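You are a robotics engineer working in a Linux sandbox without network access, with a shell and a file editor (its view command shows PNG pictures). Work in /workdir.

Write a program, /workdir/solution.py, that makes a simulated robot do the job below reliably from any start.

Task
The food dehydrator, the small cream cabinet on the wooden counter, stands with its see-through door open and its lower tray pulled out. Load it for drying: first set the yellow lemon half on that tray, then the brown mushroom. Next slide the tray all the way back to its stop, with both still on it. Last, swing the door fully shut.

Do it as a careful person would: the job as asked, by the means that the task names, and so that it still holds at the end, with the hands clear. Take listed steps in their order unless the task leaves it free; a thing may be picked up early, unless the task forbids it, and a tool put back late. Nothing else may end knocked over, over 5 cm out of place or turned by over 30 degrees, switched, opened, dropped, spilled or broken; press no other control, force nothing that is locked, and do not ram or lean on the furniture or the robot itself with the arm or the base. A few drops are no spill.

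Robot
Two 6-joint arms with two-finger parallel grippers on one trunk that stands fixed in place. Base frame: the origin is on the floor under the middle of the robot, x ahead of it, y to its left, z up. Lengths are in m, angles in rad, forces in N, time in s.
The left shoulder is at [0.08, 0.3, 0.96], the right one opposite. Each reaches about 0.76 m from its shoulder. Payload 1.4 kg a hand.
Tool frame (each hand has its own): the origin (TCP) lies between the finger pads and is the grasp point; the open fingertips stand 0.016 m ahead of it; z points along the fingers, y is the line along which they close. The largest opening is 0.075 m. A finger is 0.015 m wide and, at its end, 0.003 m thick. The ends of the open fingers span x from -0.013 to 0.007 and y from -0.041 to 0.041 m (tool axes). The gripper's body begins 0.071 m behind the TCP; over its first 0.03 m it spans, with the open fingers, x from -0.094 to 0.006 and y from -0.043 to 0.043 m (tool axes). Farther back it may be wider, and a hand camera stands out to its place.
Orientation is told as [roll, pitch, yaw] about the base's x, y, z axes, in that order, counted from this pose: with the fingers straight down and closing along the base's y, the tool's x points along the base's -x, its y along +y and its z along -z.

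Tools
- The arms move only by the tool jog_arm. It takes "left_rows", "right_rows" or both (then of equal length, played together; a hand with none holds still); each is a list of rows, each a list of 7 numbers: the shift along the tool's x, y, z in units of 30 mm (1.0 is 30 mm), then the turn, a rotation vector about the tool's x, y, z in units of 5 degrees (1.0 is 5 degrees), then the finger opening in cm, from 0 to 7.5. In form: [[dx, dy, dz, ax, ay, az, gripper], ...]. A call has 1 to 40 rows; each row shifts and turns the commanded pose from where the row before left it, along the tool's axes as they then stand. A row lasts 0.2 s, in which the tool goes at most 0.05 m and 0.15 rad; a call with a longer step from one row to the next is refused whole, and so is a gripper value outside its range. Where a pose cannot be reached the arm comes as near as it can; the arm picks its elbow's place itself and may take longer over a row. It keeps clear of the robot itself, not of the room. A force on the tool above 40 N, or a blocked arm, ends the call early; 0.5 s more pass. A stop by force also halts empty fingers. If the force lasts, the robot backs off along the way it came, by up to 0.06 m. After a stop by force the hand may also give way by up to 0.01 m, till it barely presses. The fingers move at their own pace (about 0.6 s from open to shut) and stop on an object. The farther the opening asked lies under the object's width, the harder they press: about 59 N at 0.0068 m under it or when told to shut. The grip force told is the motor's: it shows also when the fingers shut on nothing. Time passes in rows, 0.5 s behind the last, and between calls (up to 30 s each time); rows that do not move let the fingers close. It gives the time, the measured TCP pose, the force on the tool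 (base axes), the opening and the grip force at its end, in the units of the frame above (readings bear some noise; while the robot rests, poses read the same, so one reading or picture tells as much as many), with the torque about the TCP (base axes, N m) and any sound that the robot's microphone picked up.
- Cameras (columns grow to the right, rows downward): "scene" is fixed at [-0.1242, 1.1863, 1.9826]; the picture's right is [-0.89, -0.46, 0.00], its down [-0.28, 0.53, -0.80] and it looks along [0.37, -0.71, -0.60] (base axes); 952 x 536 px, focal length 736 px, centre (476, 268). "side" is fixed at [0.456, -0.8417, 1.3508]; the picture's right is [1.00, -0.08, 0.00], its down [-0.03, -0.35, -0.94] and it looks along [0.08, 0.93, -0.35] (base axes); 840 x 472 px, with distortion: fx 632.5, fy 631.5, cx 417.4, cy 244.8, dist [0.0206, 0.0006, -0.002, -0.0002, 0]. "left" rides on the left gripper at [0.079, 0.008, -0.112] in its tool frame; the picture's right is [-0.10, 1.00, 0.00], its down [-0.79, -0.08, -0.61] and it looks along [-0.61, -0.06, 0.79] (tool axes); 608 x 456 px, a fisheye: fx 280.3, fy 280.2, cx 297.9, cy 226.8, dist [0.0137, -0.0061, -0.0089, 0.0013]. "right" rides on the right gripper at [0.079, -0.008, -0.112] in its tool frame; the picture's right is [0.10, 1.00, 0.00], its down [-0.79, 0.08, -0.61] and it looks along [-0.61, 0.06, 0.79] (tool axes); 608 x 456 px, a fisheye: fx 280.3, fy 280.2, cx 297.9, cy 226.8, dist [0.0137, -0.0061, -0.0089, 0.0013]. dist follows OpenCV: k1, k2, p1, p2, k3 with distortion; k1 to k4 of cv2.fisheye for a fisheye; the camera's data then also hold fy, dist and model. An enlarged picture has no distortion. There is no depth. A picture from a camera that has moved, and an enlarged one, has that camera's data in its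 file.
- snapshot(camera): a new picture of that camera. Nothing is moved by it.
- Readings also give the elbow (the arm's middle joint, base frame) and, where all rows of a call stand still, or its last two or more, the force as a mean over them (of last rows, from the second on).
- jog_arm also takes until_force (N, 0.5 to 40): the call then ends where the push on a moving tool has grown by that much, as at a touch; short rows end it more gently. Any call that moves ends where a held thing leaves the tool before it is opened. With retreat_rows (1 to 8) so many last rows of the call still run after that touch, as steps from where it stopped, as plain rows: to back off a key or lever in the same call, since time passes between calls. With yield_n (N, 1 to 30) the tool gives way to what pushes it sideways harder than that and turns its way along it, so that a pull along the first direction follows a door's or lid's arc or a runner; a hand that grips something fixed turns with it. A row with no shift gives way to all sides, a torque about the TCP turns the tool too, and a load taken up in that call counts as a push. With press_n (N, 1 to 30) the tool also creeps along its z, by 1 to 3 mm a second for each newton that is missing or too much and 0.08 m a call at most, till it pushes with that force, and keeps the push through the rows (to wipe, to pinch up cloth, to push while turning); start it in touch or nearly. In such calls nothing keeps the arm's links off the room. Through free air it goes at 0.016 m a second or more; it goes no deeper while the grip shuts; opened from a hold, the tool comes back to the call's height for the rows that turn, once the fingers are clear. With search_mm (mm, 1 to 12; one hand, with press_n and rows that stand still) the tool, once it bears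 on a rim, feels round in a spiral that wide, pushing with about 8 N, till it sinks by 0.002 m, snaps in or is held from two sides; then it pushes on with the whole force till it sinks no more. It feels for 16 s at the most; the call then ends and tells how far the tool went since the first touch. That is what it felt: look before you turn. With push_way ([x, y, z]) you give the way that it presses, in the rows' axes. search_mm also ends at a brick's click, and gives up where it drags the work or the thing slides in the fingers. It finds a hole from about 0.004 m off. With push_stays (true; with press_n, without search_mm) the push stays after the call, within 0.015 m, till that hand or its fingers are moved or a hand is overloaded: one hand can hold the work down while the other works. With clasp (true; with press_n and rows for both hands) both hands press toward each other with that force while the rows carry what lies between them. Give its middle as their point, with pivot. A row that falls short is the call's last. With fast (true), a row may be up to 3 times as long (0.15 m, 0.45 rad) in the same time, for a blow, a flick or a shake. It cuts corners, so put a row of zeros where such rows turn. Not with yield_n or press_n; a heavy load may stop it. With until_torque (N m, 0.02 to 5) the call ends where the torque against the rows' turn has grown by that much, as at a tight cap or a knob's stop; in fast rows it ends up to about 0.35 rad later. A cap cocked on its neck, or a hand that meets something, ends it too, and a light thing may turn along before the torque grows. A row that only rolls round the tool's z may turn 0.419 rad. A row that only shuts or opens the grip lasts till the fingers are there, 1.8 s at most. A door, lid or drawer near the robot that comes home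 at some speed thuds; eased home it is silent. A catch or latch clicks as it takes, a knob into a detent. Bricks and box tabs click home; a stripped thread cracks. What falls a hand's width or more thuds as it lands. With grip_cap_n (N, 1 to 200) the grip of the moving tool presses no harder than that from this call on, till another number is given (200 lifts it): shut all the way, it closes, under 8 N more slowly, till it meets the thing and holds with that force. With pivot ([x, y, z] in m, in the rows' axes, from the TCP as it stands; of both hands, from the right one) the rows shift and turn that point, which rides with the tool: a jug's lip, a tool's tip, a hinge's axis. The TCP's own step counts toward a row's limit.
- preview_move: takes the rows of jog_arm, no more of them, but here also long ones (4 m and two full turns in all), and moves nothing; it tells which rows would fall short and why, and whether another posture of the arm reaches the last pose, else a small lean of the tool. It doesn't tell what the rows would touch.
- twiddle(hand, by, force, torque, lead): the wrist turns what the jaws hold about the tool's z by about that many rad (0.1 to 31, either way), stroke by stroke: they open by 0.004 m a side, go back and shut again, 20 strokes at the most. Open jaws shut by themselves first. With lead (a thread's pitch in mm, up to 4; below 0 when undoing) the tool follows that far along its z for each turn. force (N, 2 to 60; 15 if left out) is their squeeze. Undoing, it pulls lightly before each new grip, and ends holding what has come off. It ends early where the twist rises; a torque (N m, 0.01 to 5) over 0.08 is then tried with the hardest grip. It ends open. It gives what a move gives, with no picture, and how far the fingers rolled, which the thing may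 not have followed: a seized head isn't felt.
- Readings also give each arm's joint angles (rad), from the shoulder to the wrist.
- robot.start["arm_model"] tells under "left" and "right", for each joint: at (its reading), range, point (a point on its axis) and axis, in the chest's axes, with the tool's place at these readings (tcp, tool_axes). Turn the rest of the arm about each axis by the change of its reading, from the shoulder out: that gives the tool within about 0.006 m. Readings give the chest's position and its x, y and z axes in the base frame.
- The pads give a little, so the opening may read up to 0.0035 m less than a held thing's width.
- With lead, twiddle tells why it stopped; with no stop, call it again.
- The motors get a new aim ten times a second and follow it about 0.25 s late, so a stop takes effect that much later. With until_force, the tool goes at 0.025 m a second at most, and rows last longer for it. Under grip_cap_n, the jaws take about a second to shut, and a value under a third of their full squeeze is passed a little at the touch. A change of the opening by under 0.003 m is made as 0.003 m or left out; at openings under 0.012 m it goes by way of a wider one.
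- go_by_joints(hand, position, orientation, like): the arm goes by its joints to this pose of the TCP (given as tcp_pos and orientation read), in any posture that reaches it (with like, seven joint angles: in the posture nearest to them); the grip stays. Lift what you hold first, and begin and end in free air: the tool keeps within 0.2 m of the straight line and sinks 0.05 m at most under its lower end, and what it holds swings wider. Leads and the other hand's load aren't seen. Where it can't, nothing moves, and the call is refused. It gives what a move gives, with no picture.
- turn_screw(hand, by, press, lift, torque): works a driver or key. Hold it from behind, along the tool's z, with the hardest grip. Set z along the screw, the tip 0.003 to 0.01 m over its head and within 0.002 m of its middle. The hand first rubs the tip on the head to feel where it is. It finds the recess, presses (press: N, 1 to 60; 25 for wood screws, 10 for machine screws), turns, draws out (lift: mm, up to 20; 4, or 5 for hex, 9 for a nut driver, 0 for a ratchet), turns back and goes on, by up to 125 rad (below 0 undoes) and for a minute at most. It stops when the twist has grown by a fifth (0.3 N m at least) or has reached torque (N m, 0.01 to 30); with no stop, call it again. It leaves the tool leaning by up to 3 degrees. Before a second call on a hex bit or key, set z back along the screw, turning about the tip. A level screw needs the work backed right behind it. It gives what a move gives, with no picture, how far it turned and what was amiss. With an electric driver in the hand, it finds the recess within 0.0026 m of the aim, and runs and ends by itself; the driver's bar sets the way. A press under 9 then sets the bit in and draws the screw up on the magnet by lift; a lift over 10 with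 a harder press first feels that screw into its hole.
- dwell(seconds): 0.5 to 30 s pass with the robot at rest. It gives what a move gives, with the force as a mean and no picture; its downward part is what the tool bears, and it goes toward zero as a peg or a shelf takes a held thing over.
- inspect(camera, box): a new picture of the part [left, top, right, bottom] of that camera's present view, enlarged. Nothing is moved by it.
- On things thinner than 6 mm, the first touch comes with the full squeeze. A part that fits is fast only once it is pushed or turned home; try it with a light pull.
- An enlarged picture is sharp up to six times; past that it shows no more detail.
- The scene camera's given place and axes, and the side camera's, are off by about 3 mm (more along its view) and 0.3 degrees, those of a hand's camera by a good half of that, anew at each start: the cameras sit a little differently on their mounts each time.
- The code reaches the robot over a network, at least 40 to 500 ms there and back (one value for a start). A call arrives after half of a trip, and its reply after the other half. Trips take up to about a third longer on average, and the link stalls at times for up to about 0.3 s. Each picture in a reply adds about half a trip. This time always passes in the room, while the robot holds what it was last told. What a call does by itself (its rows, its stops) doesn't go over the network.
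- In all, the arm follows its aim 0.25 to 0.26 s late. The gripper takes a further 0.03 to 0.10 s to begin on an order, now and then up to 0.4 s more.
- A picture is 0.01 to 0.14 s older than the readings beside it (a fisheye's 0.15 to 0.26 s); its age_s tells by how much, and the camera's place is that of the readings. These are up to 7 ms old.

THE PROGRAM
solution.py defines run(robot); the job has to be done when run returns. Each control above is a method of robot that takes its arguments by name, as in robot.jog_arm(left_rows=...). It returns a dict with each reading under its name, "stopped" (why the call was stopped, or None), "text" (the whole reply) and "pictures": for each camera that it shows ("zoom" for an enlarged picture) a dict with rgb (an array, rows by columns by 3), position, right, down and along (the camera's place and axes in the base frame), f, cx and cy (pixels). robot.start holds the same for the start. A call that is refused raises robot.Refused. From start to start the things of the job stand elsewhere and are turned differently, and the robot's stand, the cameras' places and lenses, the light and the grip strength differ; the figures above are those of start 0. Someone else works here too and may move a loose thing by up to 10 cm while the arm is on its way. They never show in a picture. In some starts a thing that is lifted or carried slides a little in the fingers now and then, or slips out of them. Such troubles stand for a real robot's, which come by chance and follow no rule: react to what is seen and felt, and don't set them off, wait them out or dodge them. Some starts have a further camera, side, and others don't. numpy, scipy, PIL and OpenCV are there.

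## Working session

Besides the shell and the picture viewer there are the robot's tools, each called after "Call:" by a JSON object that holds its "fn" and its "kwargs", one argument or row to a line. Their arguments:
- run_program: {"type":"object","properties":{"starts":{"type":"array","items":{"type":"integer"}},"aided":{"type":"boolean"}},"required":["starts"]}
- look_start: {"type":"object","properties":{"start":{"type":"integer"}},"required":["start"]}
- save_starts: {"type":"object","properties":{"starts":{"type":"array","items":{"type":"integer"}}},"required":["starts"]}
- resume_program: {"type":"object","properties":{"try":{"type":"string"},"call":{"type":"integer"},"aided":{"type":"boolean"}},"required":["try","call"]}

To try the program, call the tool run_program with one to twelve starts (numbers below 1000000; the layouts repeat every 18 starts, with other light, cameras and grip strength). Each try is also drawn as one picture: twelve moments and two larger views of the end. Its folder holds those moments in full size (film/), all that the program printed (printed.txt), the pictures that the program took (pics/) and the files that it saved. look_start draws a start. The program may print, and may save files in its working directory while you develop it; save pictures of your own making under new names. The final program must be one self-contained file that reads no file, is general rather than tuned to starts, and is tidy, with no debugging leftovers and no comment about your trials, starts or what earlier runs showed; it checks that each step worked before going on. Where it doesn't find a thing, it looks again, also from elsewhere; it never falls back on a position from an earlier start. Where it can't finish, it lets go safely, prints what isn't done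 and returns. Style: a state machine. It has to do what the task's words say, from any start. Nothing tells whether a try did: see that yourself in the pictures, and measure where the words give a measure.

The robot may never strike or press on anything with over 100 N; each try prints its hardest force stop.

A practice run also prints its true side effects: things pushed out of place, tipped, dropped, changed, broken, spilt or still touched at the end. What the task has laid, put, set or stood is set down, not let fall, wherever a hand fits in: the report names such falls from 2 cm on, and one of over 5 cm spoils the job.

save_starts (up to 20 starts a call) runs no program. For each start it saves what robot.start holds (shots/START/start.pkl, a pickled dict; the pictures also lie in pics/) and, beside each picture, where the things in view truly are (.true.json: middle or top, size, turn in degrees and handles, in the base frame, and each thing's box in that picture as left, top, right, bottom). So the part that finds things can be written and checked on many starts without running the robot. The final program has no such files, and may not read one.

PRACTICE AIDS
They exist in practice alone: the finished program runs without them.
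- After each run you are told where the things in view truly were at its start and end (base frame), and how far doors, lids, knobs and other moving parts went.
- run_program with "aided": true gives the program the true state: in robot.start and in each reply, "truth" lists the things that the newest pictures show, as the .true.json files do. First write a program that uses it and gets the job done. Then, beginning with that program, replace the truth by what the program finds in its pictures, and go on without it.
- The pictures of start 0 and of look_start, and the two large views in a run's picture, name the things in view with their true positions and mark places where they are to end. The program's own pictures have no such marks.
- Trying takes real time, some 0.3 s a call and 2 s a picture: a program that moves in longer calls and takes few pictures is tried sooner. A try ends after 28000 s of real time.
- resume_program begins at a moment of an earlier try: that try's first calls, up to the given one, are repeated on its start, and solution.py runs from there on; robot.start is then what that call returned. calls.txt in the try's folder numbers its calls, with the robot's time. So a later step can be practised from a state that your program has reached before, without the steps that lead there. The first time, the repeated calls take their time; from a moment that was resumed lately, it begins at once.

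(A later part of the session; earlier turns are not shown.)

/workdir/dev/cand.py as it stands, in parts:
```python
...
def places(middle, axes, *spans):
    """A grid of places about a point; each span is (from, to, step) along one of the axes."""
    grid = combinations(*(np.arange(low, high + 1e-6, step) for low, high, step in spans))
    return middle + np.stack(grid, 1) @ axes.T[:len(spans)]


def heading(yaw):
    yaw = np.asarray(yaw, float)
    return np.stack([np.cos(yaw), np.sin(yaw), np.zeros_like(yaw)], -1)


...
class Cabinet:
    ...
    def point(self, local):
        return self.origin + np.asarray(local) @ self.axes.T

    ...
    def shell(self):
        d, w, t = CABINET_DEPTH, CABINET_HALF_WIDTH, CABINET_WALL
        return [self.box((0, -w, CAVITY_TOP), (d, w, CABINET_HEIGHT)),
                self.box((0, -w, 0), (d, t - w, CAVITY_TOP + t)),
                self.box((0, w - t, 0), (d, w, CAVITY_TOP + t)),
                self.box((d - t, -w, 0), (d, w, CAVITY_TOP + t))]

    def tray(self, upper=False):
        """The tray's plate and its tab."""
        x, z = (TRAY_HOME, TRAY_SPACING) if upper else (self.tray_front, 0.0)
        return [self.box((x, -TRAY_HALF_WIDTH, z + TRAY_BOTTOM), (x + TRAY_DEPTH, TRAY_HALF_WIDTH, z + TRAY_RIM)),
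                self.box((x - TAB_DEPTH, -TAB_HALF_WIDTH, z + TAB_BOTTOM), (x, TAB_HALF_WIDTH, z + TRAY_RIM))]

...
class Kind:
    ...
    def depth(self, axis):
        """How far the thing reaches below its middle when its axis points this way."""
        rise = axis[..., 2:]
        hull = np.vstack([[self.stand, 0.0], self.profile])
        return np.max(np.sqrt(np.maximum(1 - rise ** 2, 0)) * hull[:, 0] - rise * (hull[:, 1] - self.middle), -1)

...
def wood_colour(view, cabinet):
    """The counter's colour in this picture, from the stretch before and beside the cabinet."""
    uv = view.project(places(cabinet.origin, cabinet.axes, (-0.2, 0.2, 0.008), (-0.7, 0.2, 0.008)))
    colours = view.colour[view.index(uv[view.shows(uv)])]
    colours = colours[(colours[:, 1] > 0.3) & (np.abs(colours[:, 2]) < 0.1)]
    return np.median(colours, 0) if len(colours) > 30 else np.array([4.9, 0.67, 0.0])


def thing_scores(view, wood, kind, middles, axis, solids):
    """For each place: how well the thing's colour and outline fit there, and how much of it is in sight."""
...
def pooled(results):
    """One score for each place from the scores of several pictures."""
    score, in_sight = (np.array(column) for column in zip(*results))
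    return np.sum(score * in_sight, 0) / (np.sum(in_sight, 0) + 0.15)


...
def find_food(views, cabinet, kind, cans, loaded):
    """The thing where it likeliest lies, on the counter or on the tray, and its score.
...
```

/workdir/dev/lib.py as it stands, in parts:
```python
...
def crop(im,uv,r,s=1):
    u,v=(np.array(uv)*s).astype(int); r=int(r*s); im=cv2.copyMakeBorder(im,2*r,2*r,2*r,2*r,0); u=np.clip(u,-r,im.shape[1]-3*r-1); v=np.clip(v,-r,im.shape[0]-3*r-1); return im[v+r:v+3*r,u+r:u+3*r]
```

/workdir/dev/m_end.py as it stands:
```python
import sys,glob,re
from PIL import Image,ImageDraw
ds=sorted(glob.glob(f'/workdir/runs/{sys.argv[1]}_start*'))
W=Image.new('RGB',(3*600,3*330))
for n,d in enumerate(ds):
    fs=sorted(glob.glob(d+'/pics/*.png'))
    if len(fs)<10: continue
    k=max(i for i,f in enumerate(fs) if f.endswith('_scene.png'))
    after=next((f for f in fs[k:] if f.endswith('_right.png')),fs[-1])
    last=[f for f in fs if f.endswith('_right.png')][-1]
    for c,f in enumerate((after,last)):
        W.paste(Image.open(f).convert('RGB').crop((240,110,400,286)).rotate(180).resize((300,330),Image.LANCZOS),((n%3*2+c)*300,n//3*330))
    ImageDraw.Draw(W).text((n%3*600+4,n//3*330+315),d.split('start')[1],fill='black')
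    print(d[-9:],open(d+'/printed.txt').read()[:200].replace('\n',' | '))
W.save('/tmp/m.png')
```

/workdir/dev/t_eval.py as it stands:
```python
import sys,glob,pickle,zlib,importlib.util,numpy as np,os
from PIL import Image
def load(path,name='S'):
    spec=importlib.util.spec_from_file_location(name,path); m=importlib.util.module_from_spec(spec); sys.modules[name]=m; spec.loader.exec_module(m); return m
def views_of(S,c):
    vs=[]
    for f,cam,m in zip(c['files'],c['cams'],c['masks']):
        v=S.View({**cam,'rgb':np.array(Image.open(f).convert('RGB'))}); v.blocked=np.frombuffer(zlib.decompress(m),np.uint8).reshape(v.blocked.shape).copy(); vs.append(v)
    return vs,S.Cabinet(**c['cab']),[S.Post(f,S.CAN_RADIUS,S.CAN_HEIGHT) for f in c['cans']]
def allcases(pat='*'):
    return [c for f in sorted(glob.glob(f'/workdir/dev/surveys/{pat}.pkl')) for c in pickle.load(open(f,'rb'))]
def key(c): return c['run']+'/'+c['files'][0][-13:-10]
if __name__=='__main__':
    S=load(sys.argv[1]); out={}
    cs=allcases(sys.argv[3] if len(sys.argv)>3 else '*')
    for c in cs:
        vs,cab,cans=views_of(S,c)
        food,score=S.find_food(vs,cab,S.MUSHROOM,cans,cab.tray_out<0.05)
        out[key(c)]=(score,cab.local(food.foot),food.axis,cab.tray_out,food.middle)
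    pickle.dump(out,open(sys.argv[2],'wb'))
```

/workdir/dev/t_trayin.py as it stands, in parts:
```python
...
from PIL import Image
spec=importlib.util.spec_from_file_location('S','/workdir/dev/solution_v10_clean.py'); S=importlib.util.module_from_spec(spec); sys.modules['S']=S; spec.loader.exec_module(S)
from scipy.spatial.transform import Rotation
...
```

View /tmp/m.png

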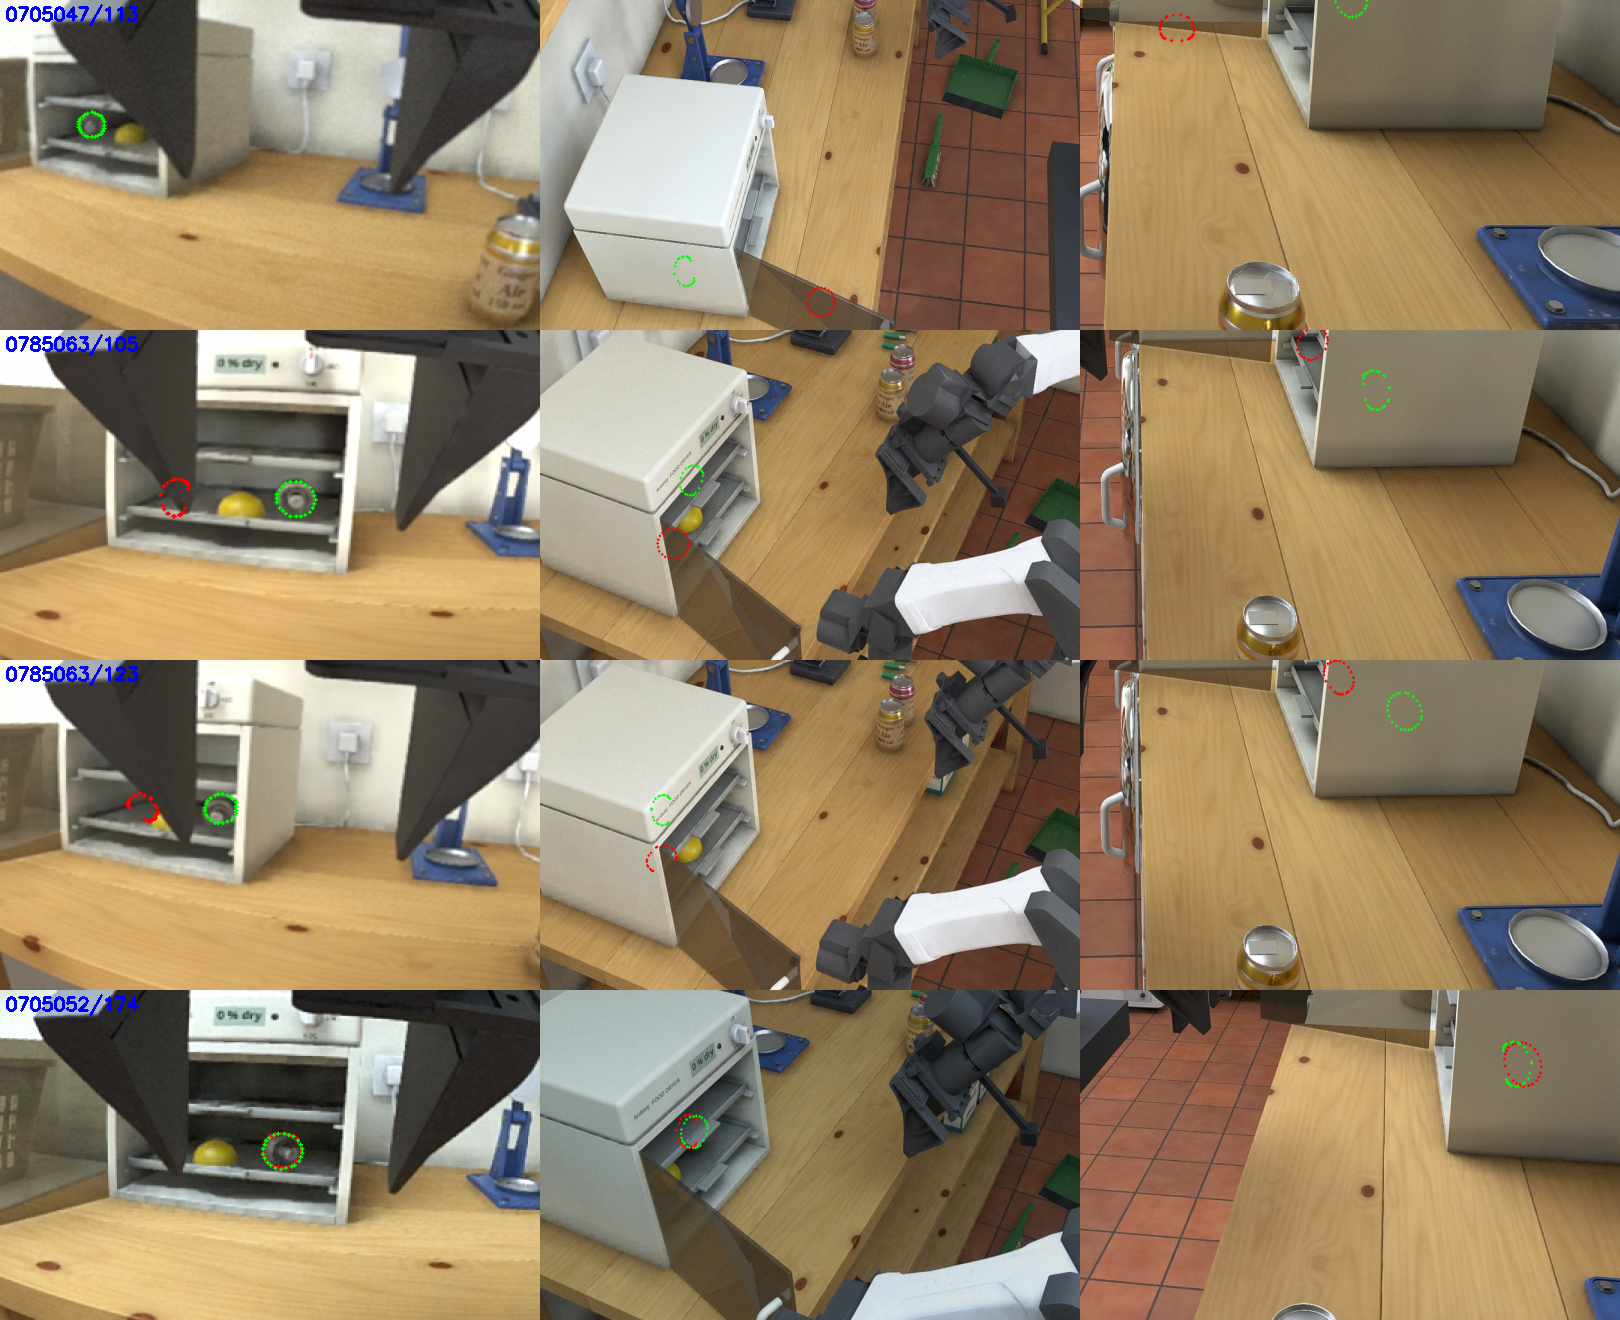

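```bash
cd /workdir/dev; cat > t_false.py <<'E'
from t_eval import *
S=load('cand.py'); O=load('solution_v10_clean.py','O'); prev=pickle.load(open('/tmp/e11.pkl','rb')); part=int(sys.argv[1])
cs=[c for c in allcases('0[78]*') if prev[key(c)][1][2]<0.02 and prev[key(c)][0]>0.56][part::4]
tr=[];dl=[]
for c in cs:
    vs,cab,cans=views_of(S,c); k=S.MUSHROOM
    spots=S.places(cab.point([cab.tray_front,0,S.TRAY_MESH]),cab.axes,(0.02,S.TRAY_DEPTH-0.02,0.007),(0.02-S.TRAY_HALF_WIDTH,S.TRAY_HALF_WIDTH-0.02,0.007))
    plate=cab.tray()[0]; solids=cab.shell()+[S.replace(plate,high=(*plate.high[:2],S.TRAY_MESH)),cab.tray(upper=True)[0]]+cans
    woods=[S.wood_colour(v,cab) for v in vs]
    axes=[np.cos(s)*S.UP+np.sin(s)*S.heading(y) for s in k.tumbles for y in np.radians(np.arange(0,360,60))]
    tr.append(max(S.pooled([S.thing_scores(v,w,k,spots+k.depth(a)*S.UP,a,solids) for v,w in zip(vs,woods)]).max()-0.04 for a in axes))
    a,sa=S.find_food(vs,cab,S.LEMON,cans,False); vo,co,cn=views_of(O,c); b,sb=O.find_food(vo,co,O.LEMON,cn,False)
    dl.append((round(sa,2),round(sb,2),round(np.linalg.norm(a.middle-b.middle)*1000,1)))
print('tray false',np.sort(np.round(tr,2))); d=np.array(dl); print('lemon min',d[:,0].min(),d[:,1].min(),'max shift mm',np.sort(d[:,2])[-4:])
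E
export OMP_NUM_THREADS=1 OPENBLAS_NUM_THREADS=1
timeout 570 python3 t_false.py 0 & timeout 570 python3 t_false.py 1; wait; awk 'length>120' ../solution.py; cp ../solution.py solution_v11_clean.py; rm -rf src_v11 src_v10_keep; cp -r src src_v11; diff solution_v10_clean.py solution_v11_clean.py | grep -c '^[<>]'
```

```text
tray false [0.19 0.19 0.19 0.19 0.2  0.2  0.2  0.2  0.21 0.22 0.22 0.22 0.23 0.23
 0.23 0.24 0.24 0.24 0.24 0.24 0.25 0.25 0.25 0.25 0.26 0.26 0.26 0.26
 0.29 0.29 0.32]
lemon min 0.74 0.74 max shift mm [0.  0.  0.  0.1]
tray false [0.18 0.19 0.2  0.2  0.2  0.2  0.21 0.21 0.21 0.21 0.22 0.22 0.22 0.22
 0.22 0.23 0.24 0.24 0.24 0.24 0.24 0.25 0.25 0.26 0.26 0.27 0.27 0.27
 0.27 0.3  0.38]
lemon min 0.84 0.84 max shift mm [0.  0.1 0.3 0.4]
61
```

Call:
{"fn": "run_program", "kwargs": {
  "starts": [5087,5088,5089,5090,5091,5092,5093,5094,5095]
}}

```text
start 5087: the program ran to its end; ended at 428 s after 219 calls; force stops 0; side effects: none; picture: runs/084_start5087/film.png
truly, at the start (base frame, m): lemon half middle [0.5, -0.08, 0.915], turned 65.0 degrees; lower dehydrator tray mesh top [0.64, -0.02, 0.943], turned -90.0 degrees; mushroom middle [0.587, -0.176, 0.922], turned 76.0 degrees; lower dehydrator tray middle [0.637, -0.02, 0.943], slid to 0.16 (shut 0.0, open 0.17); dehydrator door middle [0.526, 0.161, 1.0], turned to 108.0 degrees (shut 0.0, open 110.0); tumble dryer start button middle [0.451, 0.365, 0.76], slid to -0.0 (shut 0.0, open 0.002); empty ginger ale can middle [0.55, -0.279, 0.944], turned -90.0 degrees; empty lemonade can middle [0.56, -0.364, 0.944], turned -90.0 degrees; tumble dryer power button middle [0.451, 0.47, 0.76], slid to -0.0 (shut 0.0, open 0.002); rechargeable battery middle [0.63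, -0.494, 0.907], turned -90.0 degrees; rechargeable battery middle [0.642, -0.534, 0.907], turned -81.0 degrees; tumble dryer program dial middle [0.443, 0.625, 0.776], turned to 0.0 degrees (shut 0.0, open 315.0); rechargeable battery middle [0.63, -0.574, 0.907], turned -72.0 degrees; rechargeable battery middle [0.642, -0.614, 0.907], turned -63.0 degrees; dehydrator dial middle [0.659, -0.11, 1.13], turned to 0.0 degrees (shut 0.0, open 180.0); empty tonic can middle [0.54, -0.694, 0.944], turned 0.0 degrees
truly, at the end (base frame, m): lower dehydrator tray middle [0.797, -0.02, 0.943], slid to 0.0 (shut 0.0, open 0.17); dehydrator door middle [0.664, -0.025, 1.0], turned to -0.0 degrees (shut 0.0, open 110.0); empty ginger ale can middle [0.55, -0.279, 0.944], turned -90.0 degrees; dehydrator dial middle [0.659, -0.109, 1.13], turned to 0.0 degrees (shut 0.0, open 180.0); empty lemonade can middle [0.56, -0.364, 0.944], turned -90.0 degrees; tumble dryer start button middle [0.451, 0.365, 0.76], slid to -0.0 (shut 0.0, open 0.002); upper dehydrator tray middle [0.797, -0.02, 1.018], slid to 0.0 (shut 0.0, open 0.17); tumble dryer power button middle [0.451, 0.47, 0.76], slid to -0.0 (shut 0.0, open 0.002); food dehydrator middle [0.8, -0.02, 1.03], turned -90.0 degrees; rechargeable battery middle [0.63, -0.494, 0.907], turned -90.0 degrees
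truly, parts that move: lower dehydrator tray slides from 0 (shut) to 170 (open) mm: 160 at the start, 0 to 164.2 on the way, 0 at the end; dehydrator door turns from 0 (shut) to 110 (open) degrees: 108 at the start, -0 to 108 on the way, -0 at the end; tumble dryer start button slides from 0 (shut) to 2 (open) mm: -0 at the start, -0 to -0 on the way, -0 at the end; tumble dryer power button slides from 0 (shut) to 2 (open) mm: -0 at the start, -0 to -0 on the way, -0 at the end; tumble dryer program dial turns from 0 (shut) to 315 (open) degrees: 0 at the start, 0 to 0 on the way, 0 at the end; dehydrator dial turns from 0 (shut) to 180 (open) degrees: 0 at the start, 0 to 0 on the way, 0 at the end; upper dehydrator tray slides from 0 (shut) to 170 (open) mm: 0 at the start, 0 to 0 on the way, 0 at the end; clothes peg jaw turns from 0 (shut) to 14 (open) degrees: -0 at the start, -0 to -0 on the way, -0 at the end

start 5088: the program ran to its end; ended at 259 s after 112 calls; force stops 0; side effects: none; picture: runs/084_start5088/film.png
truly, at the start (base frame, m): lemon half middle [0.553, -0.293, 0.915], turned -136.0 degrees; lower dehydrator tray mesh top [0.69, 0.03, 0.943], turned -90.0 degrees; mushroom middle [0.683, -0.318, 0.922], turned 95.0 degrees; lower dehydrator tray middle [0.687, 0.03, 0.943], slid to 0.16 (shut 0.0, open 0.17); dehydrator door middle [0.576, 0.211, 1.0], turned to 108.0 degrees (shut 0.0, open 110.0); tumble dryer start button middle [0.501, 0.415, 0.76], slid to -0.0 (shut 0.0, open 0.002); empty ginger ale can middle [0.6, -0.49, 0.944], turned -90.0 degrees; tumble dryer power button middle [0.501, 0.52, 0.76], slid to -0.0 (shut 0.0, open 0.002); empty lemonade can middle [0.61, -0.575, 0.944], turned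 -90.0 degrees; tumble dryer program dial middle [0.493, 0.675, 0.776], turned to 0.0 degrees (shut 0.0, open 315.0)
truly, at the end (base frame, m): lower dehydrator tray middle [0.847, 0.03, 0.943], slid to 0.0 (shut 0.0, open 0.17); dehydrator door middle [0.714, 0.025, 1.0], turned to 0.0 degrees (shut 0.0, open 110.0); dehydrator dial middle [0.709, -0.06, 1.13], turned to 0.0 degrees (shut 0.0, open 180.0); tumble dryer start button middle [0.501, 0.415, 0.76], slid to -0.0 (shut 0.0, open 0.002); upper dehydrator tray middle [0.847, 0.03, 1.018], slid to 0.0 (shut 0.0, open 0.17); tumble dryer power button middle [0.501, 0.52, 0.76], slid to -0.0 (shut 0.0, open 0.002); food dehydrator middle [0.85, 0.03, 1.03], turned -90.0 degrees
truly, parts that move: lower dehydrator tray slides from 0 (shut) to 170 (open) mm: 160 at the start, -0 to 160 on the way, 0 at the end; dehydrator door turns from 0 (shut) to 110 (open) degrees: 108 at the start, 0 to 108 on the way, 0 at the end; tumble dryer start button slides from 0 (shut) to 2 (open) mm: -0 at the start, -0 to -0 on the way, -0 at the end; tumble dryer power button slides from 0 (shut) to 2 (open) mm: -0 at the start, -0 to -0 on the way, -0 at the end; tumble dryer program dial turns from 0 (shut) to 315 (open) degrees: 0 at the start, 0 to 0 on the way, 0 at the end; dehydrator dial turns from 0 (shut) to 180 (open) degrees: 0 at the start, 0 to 0 on the way, 0 at the end; charger switch turns from -7 (shut) to 7 (open) degrees: -7 at the start, -7 to -7 on the way, -7 at the end; clothes peg jaw turns from 0 (shut) to 14 (open) degrees: -0 at the start, -0 to -0 on the way, -0 at the end

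start 5089: the program ran to its end; ended at 275 s after 125 calls; force stops 0; side effects: none; picture: runs/084_start5089/film.png
truly, at the start (base frame, m): lemon half middle [0.608, -0.196, 0.915], turned 4.0 degrees; lower dehydrator tray mesh top [0.64, 0.08, 0.943], turned -90.0 degrees; mushroom middle [0.621, -0.325, 0.922], turned 159.0 degrees; lower dehydrator tray middle [0.637, 0.08, 0.943], slid to 0.16 (shut 0.0, open 0.17); dehydrator door middle [0.526, 0.261, 1.0], turned to 108.0 degrees (shut 0.0, open 110.0); empty ginger ale can middle [0.55, -0.401, 0.944], turned -90.0 degrees; empty lemonade can middle [0.56, -0.486, 0.944], turned -90.0 degrees; tumble dryer start button middle [0.451, 0.465, 0.76], slid to -0.0 (shut 0.0, open 0.002); tumble dryer power button middle [0.451, 0.57, 0.76], slid to -0.0 (shut 0.0, open 0.002); rechargeable battery middle [0.63, -0.616, 0.907], turned -90.0 degrees; rechargeable battery middle [0.642, -0.656, 0.907], turned -81.0 degrees
truly, at the end (base frame, m): lower dehydrator tray middle [0.797, 0.08, 0.943], slid to 0.0 (shut 0.0, open 0.17); dehydrator door middle [0.665, 0.075, 1.0], turned to 0.0 degrees (shut 0.0, open 110.0); dehydrator dial middle [0.659, -0.01, 1.13], turned to 0.0 degrees (shut 0.0, open 180.0); tumble dryer start button middle [0.451, 0.465, 0.76], slid to -0.0 (shut 0.0, open 0.002); empty ginger ale can middle [0.55, -0.401, 0.944], turned -90.0 degrees; upper dehydrator tray middle [0.797, 0.08, 1.018], slid to 0.0 (shut 0.0, open 0.17); tumble dryer power button middle [0.451, 0.57, 0.76], slid to -0.0 (shut 0.0, open 0.002); food dehydrator middle [0.8, 0.08, 1.03], turned -90.0 degrees
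truly, parts that move: lower dehydrator tray slides from 0 (shut) to 170 (open) mm: 160 at the start, -0 to 160 on the way, 0 at the end; dehydrator door turns from 0 (shut) to 110 (open) degrees: 108 at the start, -0 to 108 on the way, 0 at the end; tumble dryer start button slides from 0 (shut) to 2 (open) mm: -0 at the start, -0 to -0 on the way, -0 at the end; tumble dryer power button slides from 0 (shut) to 2 (open) mm: -0 at the start, -0 to -0 on the way, -0 at the end; dehydrator dial turns from 0 (shut) to 180 (open) degrees: 0 at the start, 0 to 0 on the way, 0 at the end; upper dehydrator tray slides from 0 (shut) to 170 (open) mm: 0 at the start, 0 to 0 on the way, 0 at the end; left charger contact slides from 0 (shut) to 7 (open) mm: -0 at the start, -0 to -0 on the way, -0 at the end; can crusher lever turns from 0 (shut) to 104 (open) degrees: -0 at the start, -0 to -0 on the way, -0 at the end

start 5090: the program ran to its end; ended at 246 s after 109 calls; force stops 0; side effects: none; picture: runs/084_start5090/film.png
truly, at the start (base frame, m): lemon half middle [0.534, -0.305, 0.915], turned -155.0 degrees; lower dehydrator tray mesh top [0.69, 0.03, 0.943], turned -90.0 degrees; mushroom middle [0.653, -0.359, 0.922], turned -173.0 degrees; lower dehydrator tray middle [0.687, 0.03, 0.943], slid to 0.16 (shut 0.0, open 0.17); dehydrator door middle [0.576, 0.211, 1.0], turned to 108.0 degrees (shut 0.0, open 110.0); tumble dryer start button middle [0.501, 0.415, 0.76], slid to -0.0 (shut 0.0, open 0.002); empty ginger ale can middle [0.6, -0.486, 0.944], turned -90.0 degrees; empty lemonade can middle [0.61, -0.571, 0.944], turned -90.0 degrees; tumble dryer power button middle [0.501, 0.52, 0.76], slid to -0.0 (shut 0.0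, open 0.002); rechargeable battery middle [0.68, -0.701, 0.907], turned -90.0 degrees; rechargeable battery middle [0.692, -0.741, 0.907], turned -81.0 degrees; tumble dryer program dial middle [0.493, 0.675, 0.776], turned to 0.0 degrees (shut 0.0, open 315.0); rechargeable battery middle [0.68, -0.781, 0.907], turned -72.0 degrees
truly, at the end (base frame, m): lower dehydrator tray middle [0.847, 0.03, 0.943], slid to 0.0 (shut 0.0, open 0.17); dehydrator door middle [0.714, 0.025, 1.0], turned to 0.0 degrees (shut 0.0, open 110.0); dehydrator dial middle [0.709, -0.06, 1.13], turned to 0.0 degrees (shut 0.0, open 180.0); tumble dryer start button middle [0.501, 0.415, 0.76], slid to -0.0 (shut 0.0, open 0.002); upper dehydrator tray middle [0.847, 0.03, 1.018], slid to 0.0 (shut 0.0, open 0.17); tumble dryer power button middle [0.501, 0.52, 0.76], slid to -0.0 (shut 0.0, open 0.002); empty ginger ale can middle [0.6, -0.486, 0.944], turned -90.0 degrees; food dehydrator middle [0.85, 0.03, 1.03], turned -90.0 degrees
truly, parts that move: lower dehydrator tray slides from 0 (shut) to 170 (open) mm: 160 at the start, -0 to 160 on the way, 0 at the end; dehydrator door turns from 0 (shut) to 110 (open) degrees: 108 at the start, 0 to 108 on the way, 0 at the end; tumble dryer start button slides from 0 (shut) to 2 (open) mm: -0 at the start, -0 to -0 on the way, -0 at the end; tumble dryer power button slides from 0 (shut) to 2 (open) mm: -0 at the start, -0 to -0 on the way, -0 at the end; tumble dryer program dial turns from 0 (shut) to 315 (open) degrees: 0 at the start, 0 to 0 on the way, 0 at the end; dehydrator dial turns from 0 (shut) to 180 (open) degrees: 0 at the start, 0 to 0 on the way, 0 at the end; charger switch turns from -7 (shut) to 7 (open) degrees: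 -7 at the start, -7 to -7 on the way, -7 at the end; upper dehydrator tray slides from 0 (shut) to 170 (open) mm: 0 at the start, 0 to 0 on the way, 0 at the end

start 5091: the program ran to its end; ended at 270 s after 113 calls; force stops 0; side effects: none; picture: runs/084_start5091/film.png
truly, at the start (base frame, m): lemon half middle [0.683, -0.169, 0.915], turned -145.0 degrees; lower dehydrator tray mesh top [0.69, 0.03, 0.943], turned -90.0 degrees; mushroom middle [0.649, -0.305, 0.922], turned -5.0 degrees; lower dehydrator tray middle [0.687, 0.03, 0.943], slid to 0.16 (shut 0.0, open 0.17); dehydrator door middle [0.576, 0.211, 1.0], turned to 108.0 degrees (shut 0.0, open 110.0); empty ginger ale can middle [0.6, -0.387, 0.944], turned -90.0 degrees; tumble dryer start button middle [0.501, 0.415, 0.76], slid to -0.0 (shut 0.0, open 0.002); empty lemonade can middle [0.61, -0.472, 0.944], turned -90.0 degrees; tumble dryer power button middle [0.501, 0.52, 0.76], slid to -0.0 (shut 0.0, open 0.002); rechargeable battery middle [0.68, -0.602, 0.907], turned -90.0 degrees; tumble dryer program dial middle [0.493, 0.675, 0.776], turned to 0.0 degrees (shut 0.0, open 315.0)
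truly, at the end (base frame, m): lemon half middle [0.809, 0.06, 0.959], turned -126.0 degrees; lower dehydrator tray middle [0.847, 0.03, 0.943], slid to 0.0 (shut 0.0, open 0.17); dehydrator door middle [0.714, 0.025, 1.0], turned to 0.0 degrees (shut 0.0, open 110.0); dehydrator dial middle [0.709, -0.06, 1.13], turned to 0.0 degrees (shut 0.0, open 180.0); empty ginger ale can middle [0.6, -0.387, 0.944], turned -90.0 degrees; tumble dryer start button middle [0.501, 0.415, 0.76], slid to -0.0 (shut 0.0, open 0.002); upper dehydrator tray middle [0.847, 0.03, 1.018], slid to 0.0 (shut 0.0, open 0.17); tumble dryer power button middle [0.501, 0.52, 0.76], slid to -0.0 (shut 0.0, open 0.002); empty lemonade can middle [0.61, -0.472, 0.944], turned -90.0 degrees; food dehydrator middle [0.85, 0.03, 1.03], turned -90.0 degrees
truly, parts that move: lower dehydrator tray slides from 0 (shut) to 170 (open) mm: 160 at the start, -0 to 160 on the way, 0 at the end; dehydrator door turns from 0 (shut) to 110 (open) degrees: 108 at the start, -0 to 108 on the way, 0 at the end; tumble dryer start button slides from 0 (shut) to 2 (open) mm: -0 at the start, -0 to -0 on the way, -0 at the end; tumble dryer power button slides from 0 (shut) to 2 (open) mm: -0 at the start, -0 to -0 on the way, -0 at the end; tumble dryer program dial turns from 0 (shut) to 315 (open) degrees: 0 at the start, 0 to 0 on the way, 0 at the end; dehydrator dial turns from 0 (shut) to 180 (open) degrees: 0 at the start, 0 to 0 on the way, 0 at the end; upper dehydrator tray slides from 0 (shut) to 170 (open) mm: 0 at the start, 0 to 0 on the way, 0 at the end; clothes peg jaw turns from 0 (shut) to 14 (open) degrees: -0 at the start, -0 to -0 on the way, -0 at the end

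start 5092: the program ran to its end; ended at 300 s after 130 calls; force stops 0; side effects: none; picture: runs/084_start5092/film.png
truly, at the start (base frame, m): lemon half middle [0.594, -0.238, 0.915], turned -14.0 degrees; lower dehydrator tray mesh top [0.74, -0.02, 0.943], turned -90.0 degrees; mushroom middle [0.624, -0.394, 0.922], turned -92.0 degrees; lower dehydrator tray middle [0.737, -0.02, 0.943], slid to 0.16 (shut 0.0, open 0.17); dehydrator door middle [0.626, 0.161, 1.0], turned to 108.0 degrees (shut 0.0, open 110.0); tumble dryer start button middle [0.551, 0.365, 0.76], slid to -0.0 (shut 0.0, open 0.002); tumble dryer power button middle [0.551, 0.47, 0.76], slid to -0.0 (shut 0.0, open 0.002); empty ginger ale can middle [0.65, -0.522, 0.944], turned -90.0 degrees; tumble dryer program dial middle [0.543, 0.625, 0.776], turned to 0.0 degrees (shut 0.0, open 315.0); empty lemonade can middle [0.66, -0.607, 0.944], turned -90.0 degrees
truly, at the end (base frame, m): lemon half middle [0.853, 0.013, 0.959], turned 57.0 degrees; lower dehydrator tray middle [0.897, -0.02, 0.943], slid to 0.0 (shut 0.0, open 0.17); dehydrator door middle [0.765, -0.025, 1.0], turned to 0.0 degrees (shut 0.0, open 110.0); dehydrator dial middle [0.759, -0.11, 1.13], turned to 0.0 degrees (shut 0.0, open 180.0); tumble dryer start button middle [0.551, 0.365, 0.76], slid to -0.0 (shut 0.0, open 0.002); upper dehydrator tray middle [0.897, -0.02, 1.018], slid to 0.0 (shut 0.0, open 0.17); empty ginger ale can middle [0.65, -0.522, 0.944], turned -90.0 degrees; tumble dryer power button middle [0.551, 0.47, 0.76], slid to -0.0 (shut 0.0, open 0.002); food dehydrator middle [0.9, -0.02, 1.03], turned -90.0 degrees
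truly, parts that move: lower dehydrator tray slides from 0 (shut) to 170 (open) mm: 160 at the start, -0 to 160 on the way, 0 at the end; dehydrator door turns from 0 (shut) to 110 (open) degrees: 108 at the start, -0 to 108 on the way, 0 at the end; tumble dryer start button slides from 0 (shut) to 2 (open) mm: -0 at the start, -0 to -0 on the way, -0 at the end; tumble dryer power button slides from 0 (shut) to 2 (open) mm: -0 at the start, -0 to -0 on the way, -0 at the end; tumble dryer program dial turns from 0 (shut) to 315 (open) degrees: 0 at the start, 0 to 0 on the way, 0 at the end; dehydrator dial turns from 0 (shut) to 180 (open) degrees: 0 at the start, 0 to 0 on the way, 0 at the end; upper dehydrator tray slides from 0 (shut) to 170 (open) mm: 0 at the start, 0 to 0 on the way, 0 at the end; charger switch turns from -7 (shut) to 7 (open) degrees: -7 at the start, -7 to -7 on the way, -7 at the end

start 5093: the program ran to its end; ended at 351 s after 175 calls; force stops 0; side effects: none; picture: runs/084_start5093/film.png
truly, at the start (base frame, m): lemon half middle [0.64, -0.279, 0.915], turned -176.0 degrees; lower dehydrator tray mesh top [0.69, -0.02, 0.943], turned -90.0 degrees; mushroom middle [0.681, -0.519, 0.922], turned -163.0 degrees; lower dehydrator tray middle [0.687, -0.02, 0.943], slid to 0.16 (shut 0.0, open 0.17); dehydrator door middle [0.576, 0.161, 1.0], turned to 108.0 degrees (shut 0.0, open 110.0); tumble dryer start button middle [0.501, 0.365, 0.76], slid to -0.0 (shut 0.0, open 0.002); tumble dryer power button middle [0.501, 0.47, 0.76], slid to -0.0 (shut 0.0, open 0.002); empty ginger ale can middle [0.6, -0.553, 0.944], turned -90.0 degrees; tumble dryer program dial middle [0.493, 0.625, 0.776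], turned to 0.0 degrees (shut 0.0, open 315.0); empty lemonade can middle [0.61, -0.638, 0.944], turned -90.0 degrees; dehydrator dial middle [0.709, -0.11, 1.13], turned to 0.0 degrees (shut 0.0, open 180.0)
truly, at the end (base frame, m): lower dehydrator tray middle [0.847, -0.02, 0.943], slid to 0.0 (shut 0.0, open 0.17); dehydrator door middle [0.715, -0.025, 1.0], turned to 0.0 degrees (shut 0.0, open 110.0); dehydrator dial middle [0.709, -0.11, 1.13], turned to 0.0 degrees (shut 0.0, open 180.0); tumble dryer start button middle [0.501, 0.365, 0.76], slid to -0.0 (shut 0.0, open 0.002); upper dehydrator tray middle [0.847, -0.02, 1.018], slid to 0.0 (shut 0.0, open 0.17); tumble dryer power button middle [0.501, 0.47, 0.76], slid to -0.0 (shut 0.0, open 0.002); food dehydrator middle [0.85, -0.02, 1.03], turned -90.0 degrees; empty ginger ale can middle [0.6, -0.553, 0.944], turned -90.0 degrees
truly, parts that move: lower dehydrator tray slides from 0 (shut) to 170 (open) mm: 160 at the start, -0 to 160 on the way, 0 at the end; dehydrator door turns from 0 (shut) to 110 (open) degrees: 108 at the start, 0 to 108 on the way, 0 at the end; tumble dryer start button slides from 0 (shut) to 2 (open) mm: -0 at the start, -0 to -0 on the way, -0 at the end; tumble dryer power button slides from 0 (shut) to 2 (open) mm: -0 at the start, -0 to -0 on the way, -0 at the end; tumble dryer program dial turns from 0 (shut) to 315 (open) degrees: 0 at the start, 0 to 0 on the way, 0 at the end; dehydrator dial turns from 0 (shut) to 180 (open) degrees: 0 at the start, 0 to 0 on the way, 0 at the end; upper dehydrator tray slides from 0 (shut) to 170 (open) mm: 0 at the start, 0 to 0 on the way, 0 at the end; clothes peg jaw turns from 0 (shut) to 14 (open) degrees: -0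 at the start, -0 to -0 on the way, -0 at the end

start 5094: the program ran to its end; ended at 284 s after 116 calls; force stops 0; side effects: none; picture: runs/084_start5094/film.png
truly, at the start (base frame, m): lemon half middle [0.588, -0.134, 0.915], turned -30.0 degrees; lower dehydrator tray mesh top [0.69, 0.03, 0.943], turned -90.0 degrees; mushroom middle [0.684, -0.282, 0.922], turned -33.0 degrees; lower dehydrator tray middle [0.687, 0.03, 0.943], slid to 0.16 (shut 0.0, open 0.17); dehydrator door middle [0.576, 0.211, 1.0], turned to 108.0 degrees (shut 0.0, open 110.0); empty ginger ale can middle [0.6, -0.396, 0.944], turned -90.0 degrees; tumble dryer start button middle [0.501, 0.415, 0.76], slid to -0.0 (shut 0.0, open 0.002); empty lemonade can middle [0.61, -0.481, 0.944], turned -90.0 degrees; rechargeable battery middle [0.68, -0.611, 0.907], turned -90.0 degrees; tumble dryer program dial middle [0.493, 0.675, 0.776], turned to 0.0 degrees (shut 0.0, open 315.0)
truly, at the end (base frame, m): lower dehydrator tray middle [0.847, 0.03, 0.943], slid to 0.0 (shut 0.0, open 0.17); dehydrator door middle [0.715, 0.025, 1.0], turned to 0.0 degrees (shut 0.0, open 110.0); dehydrator dial middle [0.709, -0.06, 1.13], turned to 0.0 degrees (shut 0.0, open 180.0); empty ginger ale can middle [0.6, -0.396, 0.944], turned -90.0 degrees; tumble dryer start button middle [0.501, 0.415, 0.76], slid to -0.0 (shut 0.0, open 0.002); upper dehydrator tray middle [0.847, 0.03, 1.018], slid to 0.0 (shut 0.0, open 0.17); tumble dryer power button middle [0.501, 0.52, 0.76], slid to -0.0 (shut 0.0, open 0.002); food dehydrator middle [0.85, 0.03, 1.03], turned -90.0 degrees; empty lemonade can middle [0.61, -0.481, 0.944], turned -90.0 degrees
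truly, parts that move: lower dehydrator tray slides from 0 (shut) to 170 (open) mm: 160 at the start, -0 to 160 on the way, 0 at the end; dehydrator door turns from 0 (shut) to 110 (open) degrees: 108 at the start, 0 to 108 on the way, 0 at the end; tumble dryer start button slides from 0 (shut) to 2 (open) mm: -0 at the start, -0 to -0 on the way, -0 at the end; tumble dryer program dial turns from 0 (shut) to 315 (open) degrees: 0 at the start, 0 to 0 on the way, 0 at the end; dehydrator dial turns from 0 (shut) to 180 (open) degrees: 0 at the start, 0 to 0 on the way, 0 at the end; tumble dryer power button slides from 0 (shut) to 2 (open) mm: -0 at the start, -0 to -0 on the way, -0 at the end; upper dehydrator tray slides from 0 (shut) to 170 (open) mm: 0 at the start, 0 to 0 on the way, 0 at the end; clothes peg jaw turns from 0 (shut) to 14 (open) degrees: -0 at the start, -0 to -0 on the way, -0 at the end

start 5095: the program ran to its end; ended at 296 s after 130 calls; force stops 0; side effects: none; picture: runs/084_start5095/film.png
truly, at the start (base frame, m): lemon half middle [0.698, -0.176, 0.915], turned 33.0 degrees; lower dehydrator tray mesh top [0.74, -0.02, 0.943], turned -90.0 degrees; mushroom middle [0.59, -0.198, 0.922], turned 121.0 degrees; lower dehydrator tray middle [0.737, -0.02, 0.943], slid to 0.16 (shut 0.0, open 0.17); dehydrator door middle [0.626, 0.161, 1.0], turned to 108.0 degrees (shut 0.0, open 110.0); tumble dryer start button middle [0.551, 0.365, 0.76], slid to -0.0 (shut 0.0, open 0.002); tumble dryer power button middle [0.551, 0.47, 0.76], slid to -0.0 (shut 0.0, open 0.002); empty ginger ale can middle [0.65, -0.343, 0.944], turned -90.0 degrees; empty lemonade can middle [0.66, -0.428, 0.944], turned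 -90.0 degrees; tumble dryer program dial middle [0.543, 0.625, 0.776], turned to 0.0 degrees (shut 0.0, open 315.0); rechargeable battery middle [0.73, -0.558, 0.907], turned -90.0 degrees
truly, at the end (base frame, m): lower dehydrator tray middle [0.897, -0.02, 0.943], slid to 0.0 (shut 0.0, open 0.17); dehydrator door middle [0.765, -0.025, 1.0], turned to 0.0 degrees (shut 0.0, open 110.0); empty ginger ale can middle [0.65, -0.343, 0.944], turned -90.0 degrees; dehydrator dial middle [0.759, -0.11, 1.13], turned to 0.0 degrees (shut 0.0, open 180.0); empty lemonade can middle [0.66, -0.428, 0.944], turned -90.0 degrees; tumble dryer start button middle [0.551, 0.365, 0.76], slid to -0.0 (shut 0.0, open 0.002); upper dehydrator tray middle [0.897, -0.02, 1.018], slid to 0.0 (shut 0.0, open 0.17); tumble dryer power button middle [0.551, 0.47, 0.76], slid to -0.0 (shut 0.0, open 0.002); food dehydrator middle [0.9, -0.02, 1.03], turned -90.0 degrees
truly, parts that move: lower dehydrator tray slides from 0 (shut) to 170 (open) mm: 160 at the start, -0 to 160 on the way, 0 at the end; dehydrator door turns from 0 (shut) to 110 (open) degrees: 108 at the start, 0 to 108 on the way, 0 at the end; tumble dryer start button slides from 0 (shut) to 2 (open) mm: -0 at the start, -0 to -0 on the way, -0 at the end; tumble dryer power button slides from 0 (shut) to 2 (open) mm: -0 at the start, -0 to -0 on the way, -0 at the end; tumble dryer program dial turns from 0 (shut) to 315 (open) degrees: 0 at the start, 0 to 0 on the way, 0 at the end; dehydrator dial turns from 0 (shut) to 180 (open) degrees: 0 at the start, 0 to 0 on the way, 0 at the end; upper dehydrator tray slides from 0 (shut) to 170 (open) mm: 0 at the start, 0 to 0 on the way, 0 at the end; can crusher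 lever turns from 0 (shut) to 104 (open) degrees: -0 at the start, -0 to -0 on the way, -0 at the end
```

```bash
cd /workdir/dev; python3 m_end.py 084
```

```text
start5087 
start5088 
start5089 
start5090 
start5091 
start5092 
start5093 
start5094 
start5095 
```

View /tmp/m.png

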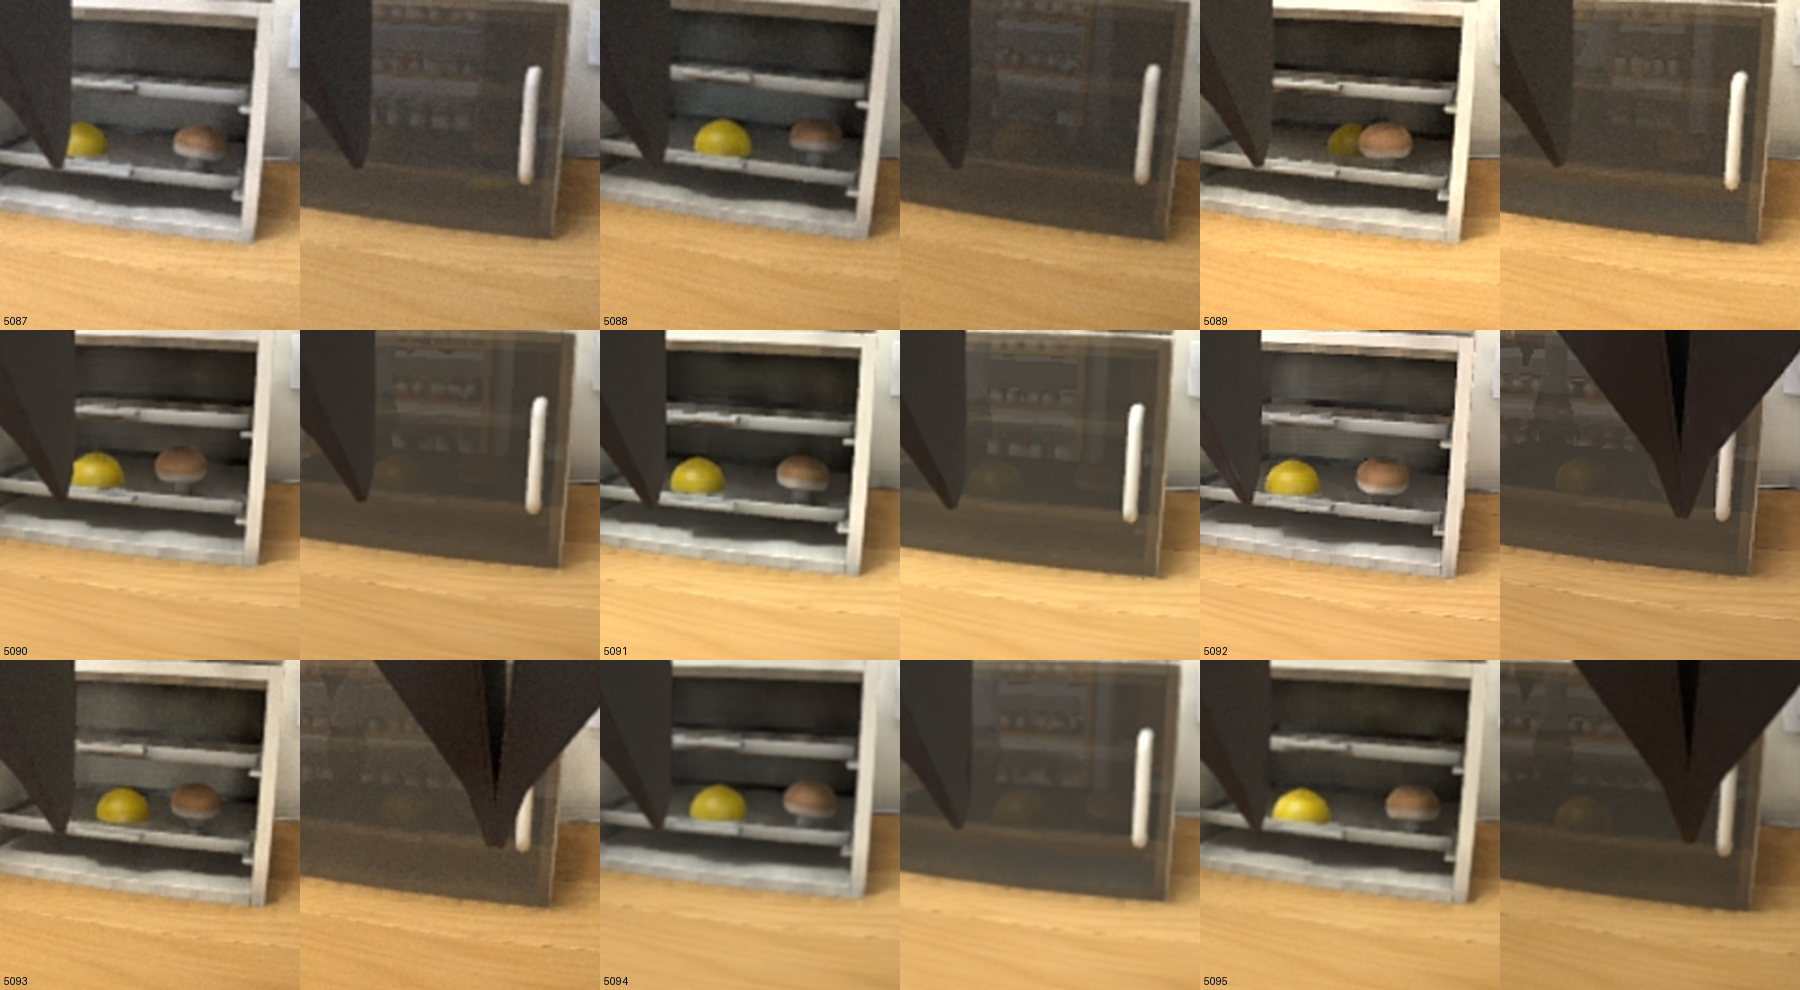

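```bash
cd /workdir/dev; cat > m_hand.py <<'E'
import sys,glob
from PIL import Image, ImageDraw
rows=[]
for run,lo,hi in (a.split(':') for a in sys.argv[1:]):
    rows+=[(run[-4:],f) for f in sorted(glob.glob(f'/workdir/runs/{run}/pics/*_right.png')) if int(lo)<=int(f[-13:-10])<=int(hi)]
n=8; W=Image.new('RGB',(n*240,200*((len(rows)+n-1)//n)))
for i,(r,f) in enumerate(rows):
    im=Image.open(f).convert('RGB').crop((150,70,450,320)).rotate(180).resize((240,200),Image.LANCZOS); ImageDraw.Draw(im).text((4,186),r+' '+f[-13:-10],fill='cyan'); W.paste(im,(i%n*240,i//n*200))
W.save('/tmp/m.png')
E
python3 m_hand.py 084_start5087:30:195 084_start5093:5:150
```

```text
(no output)
```

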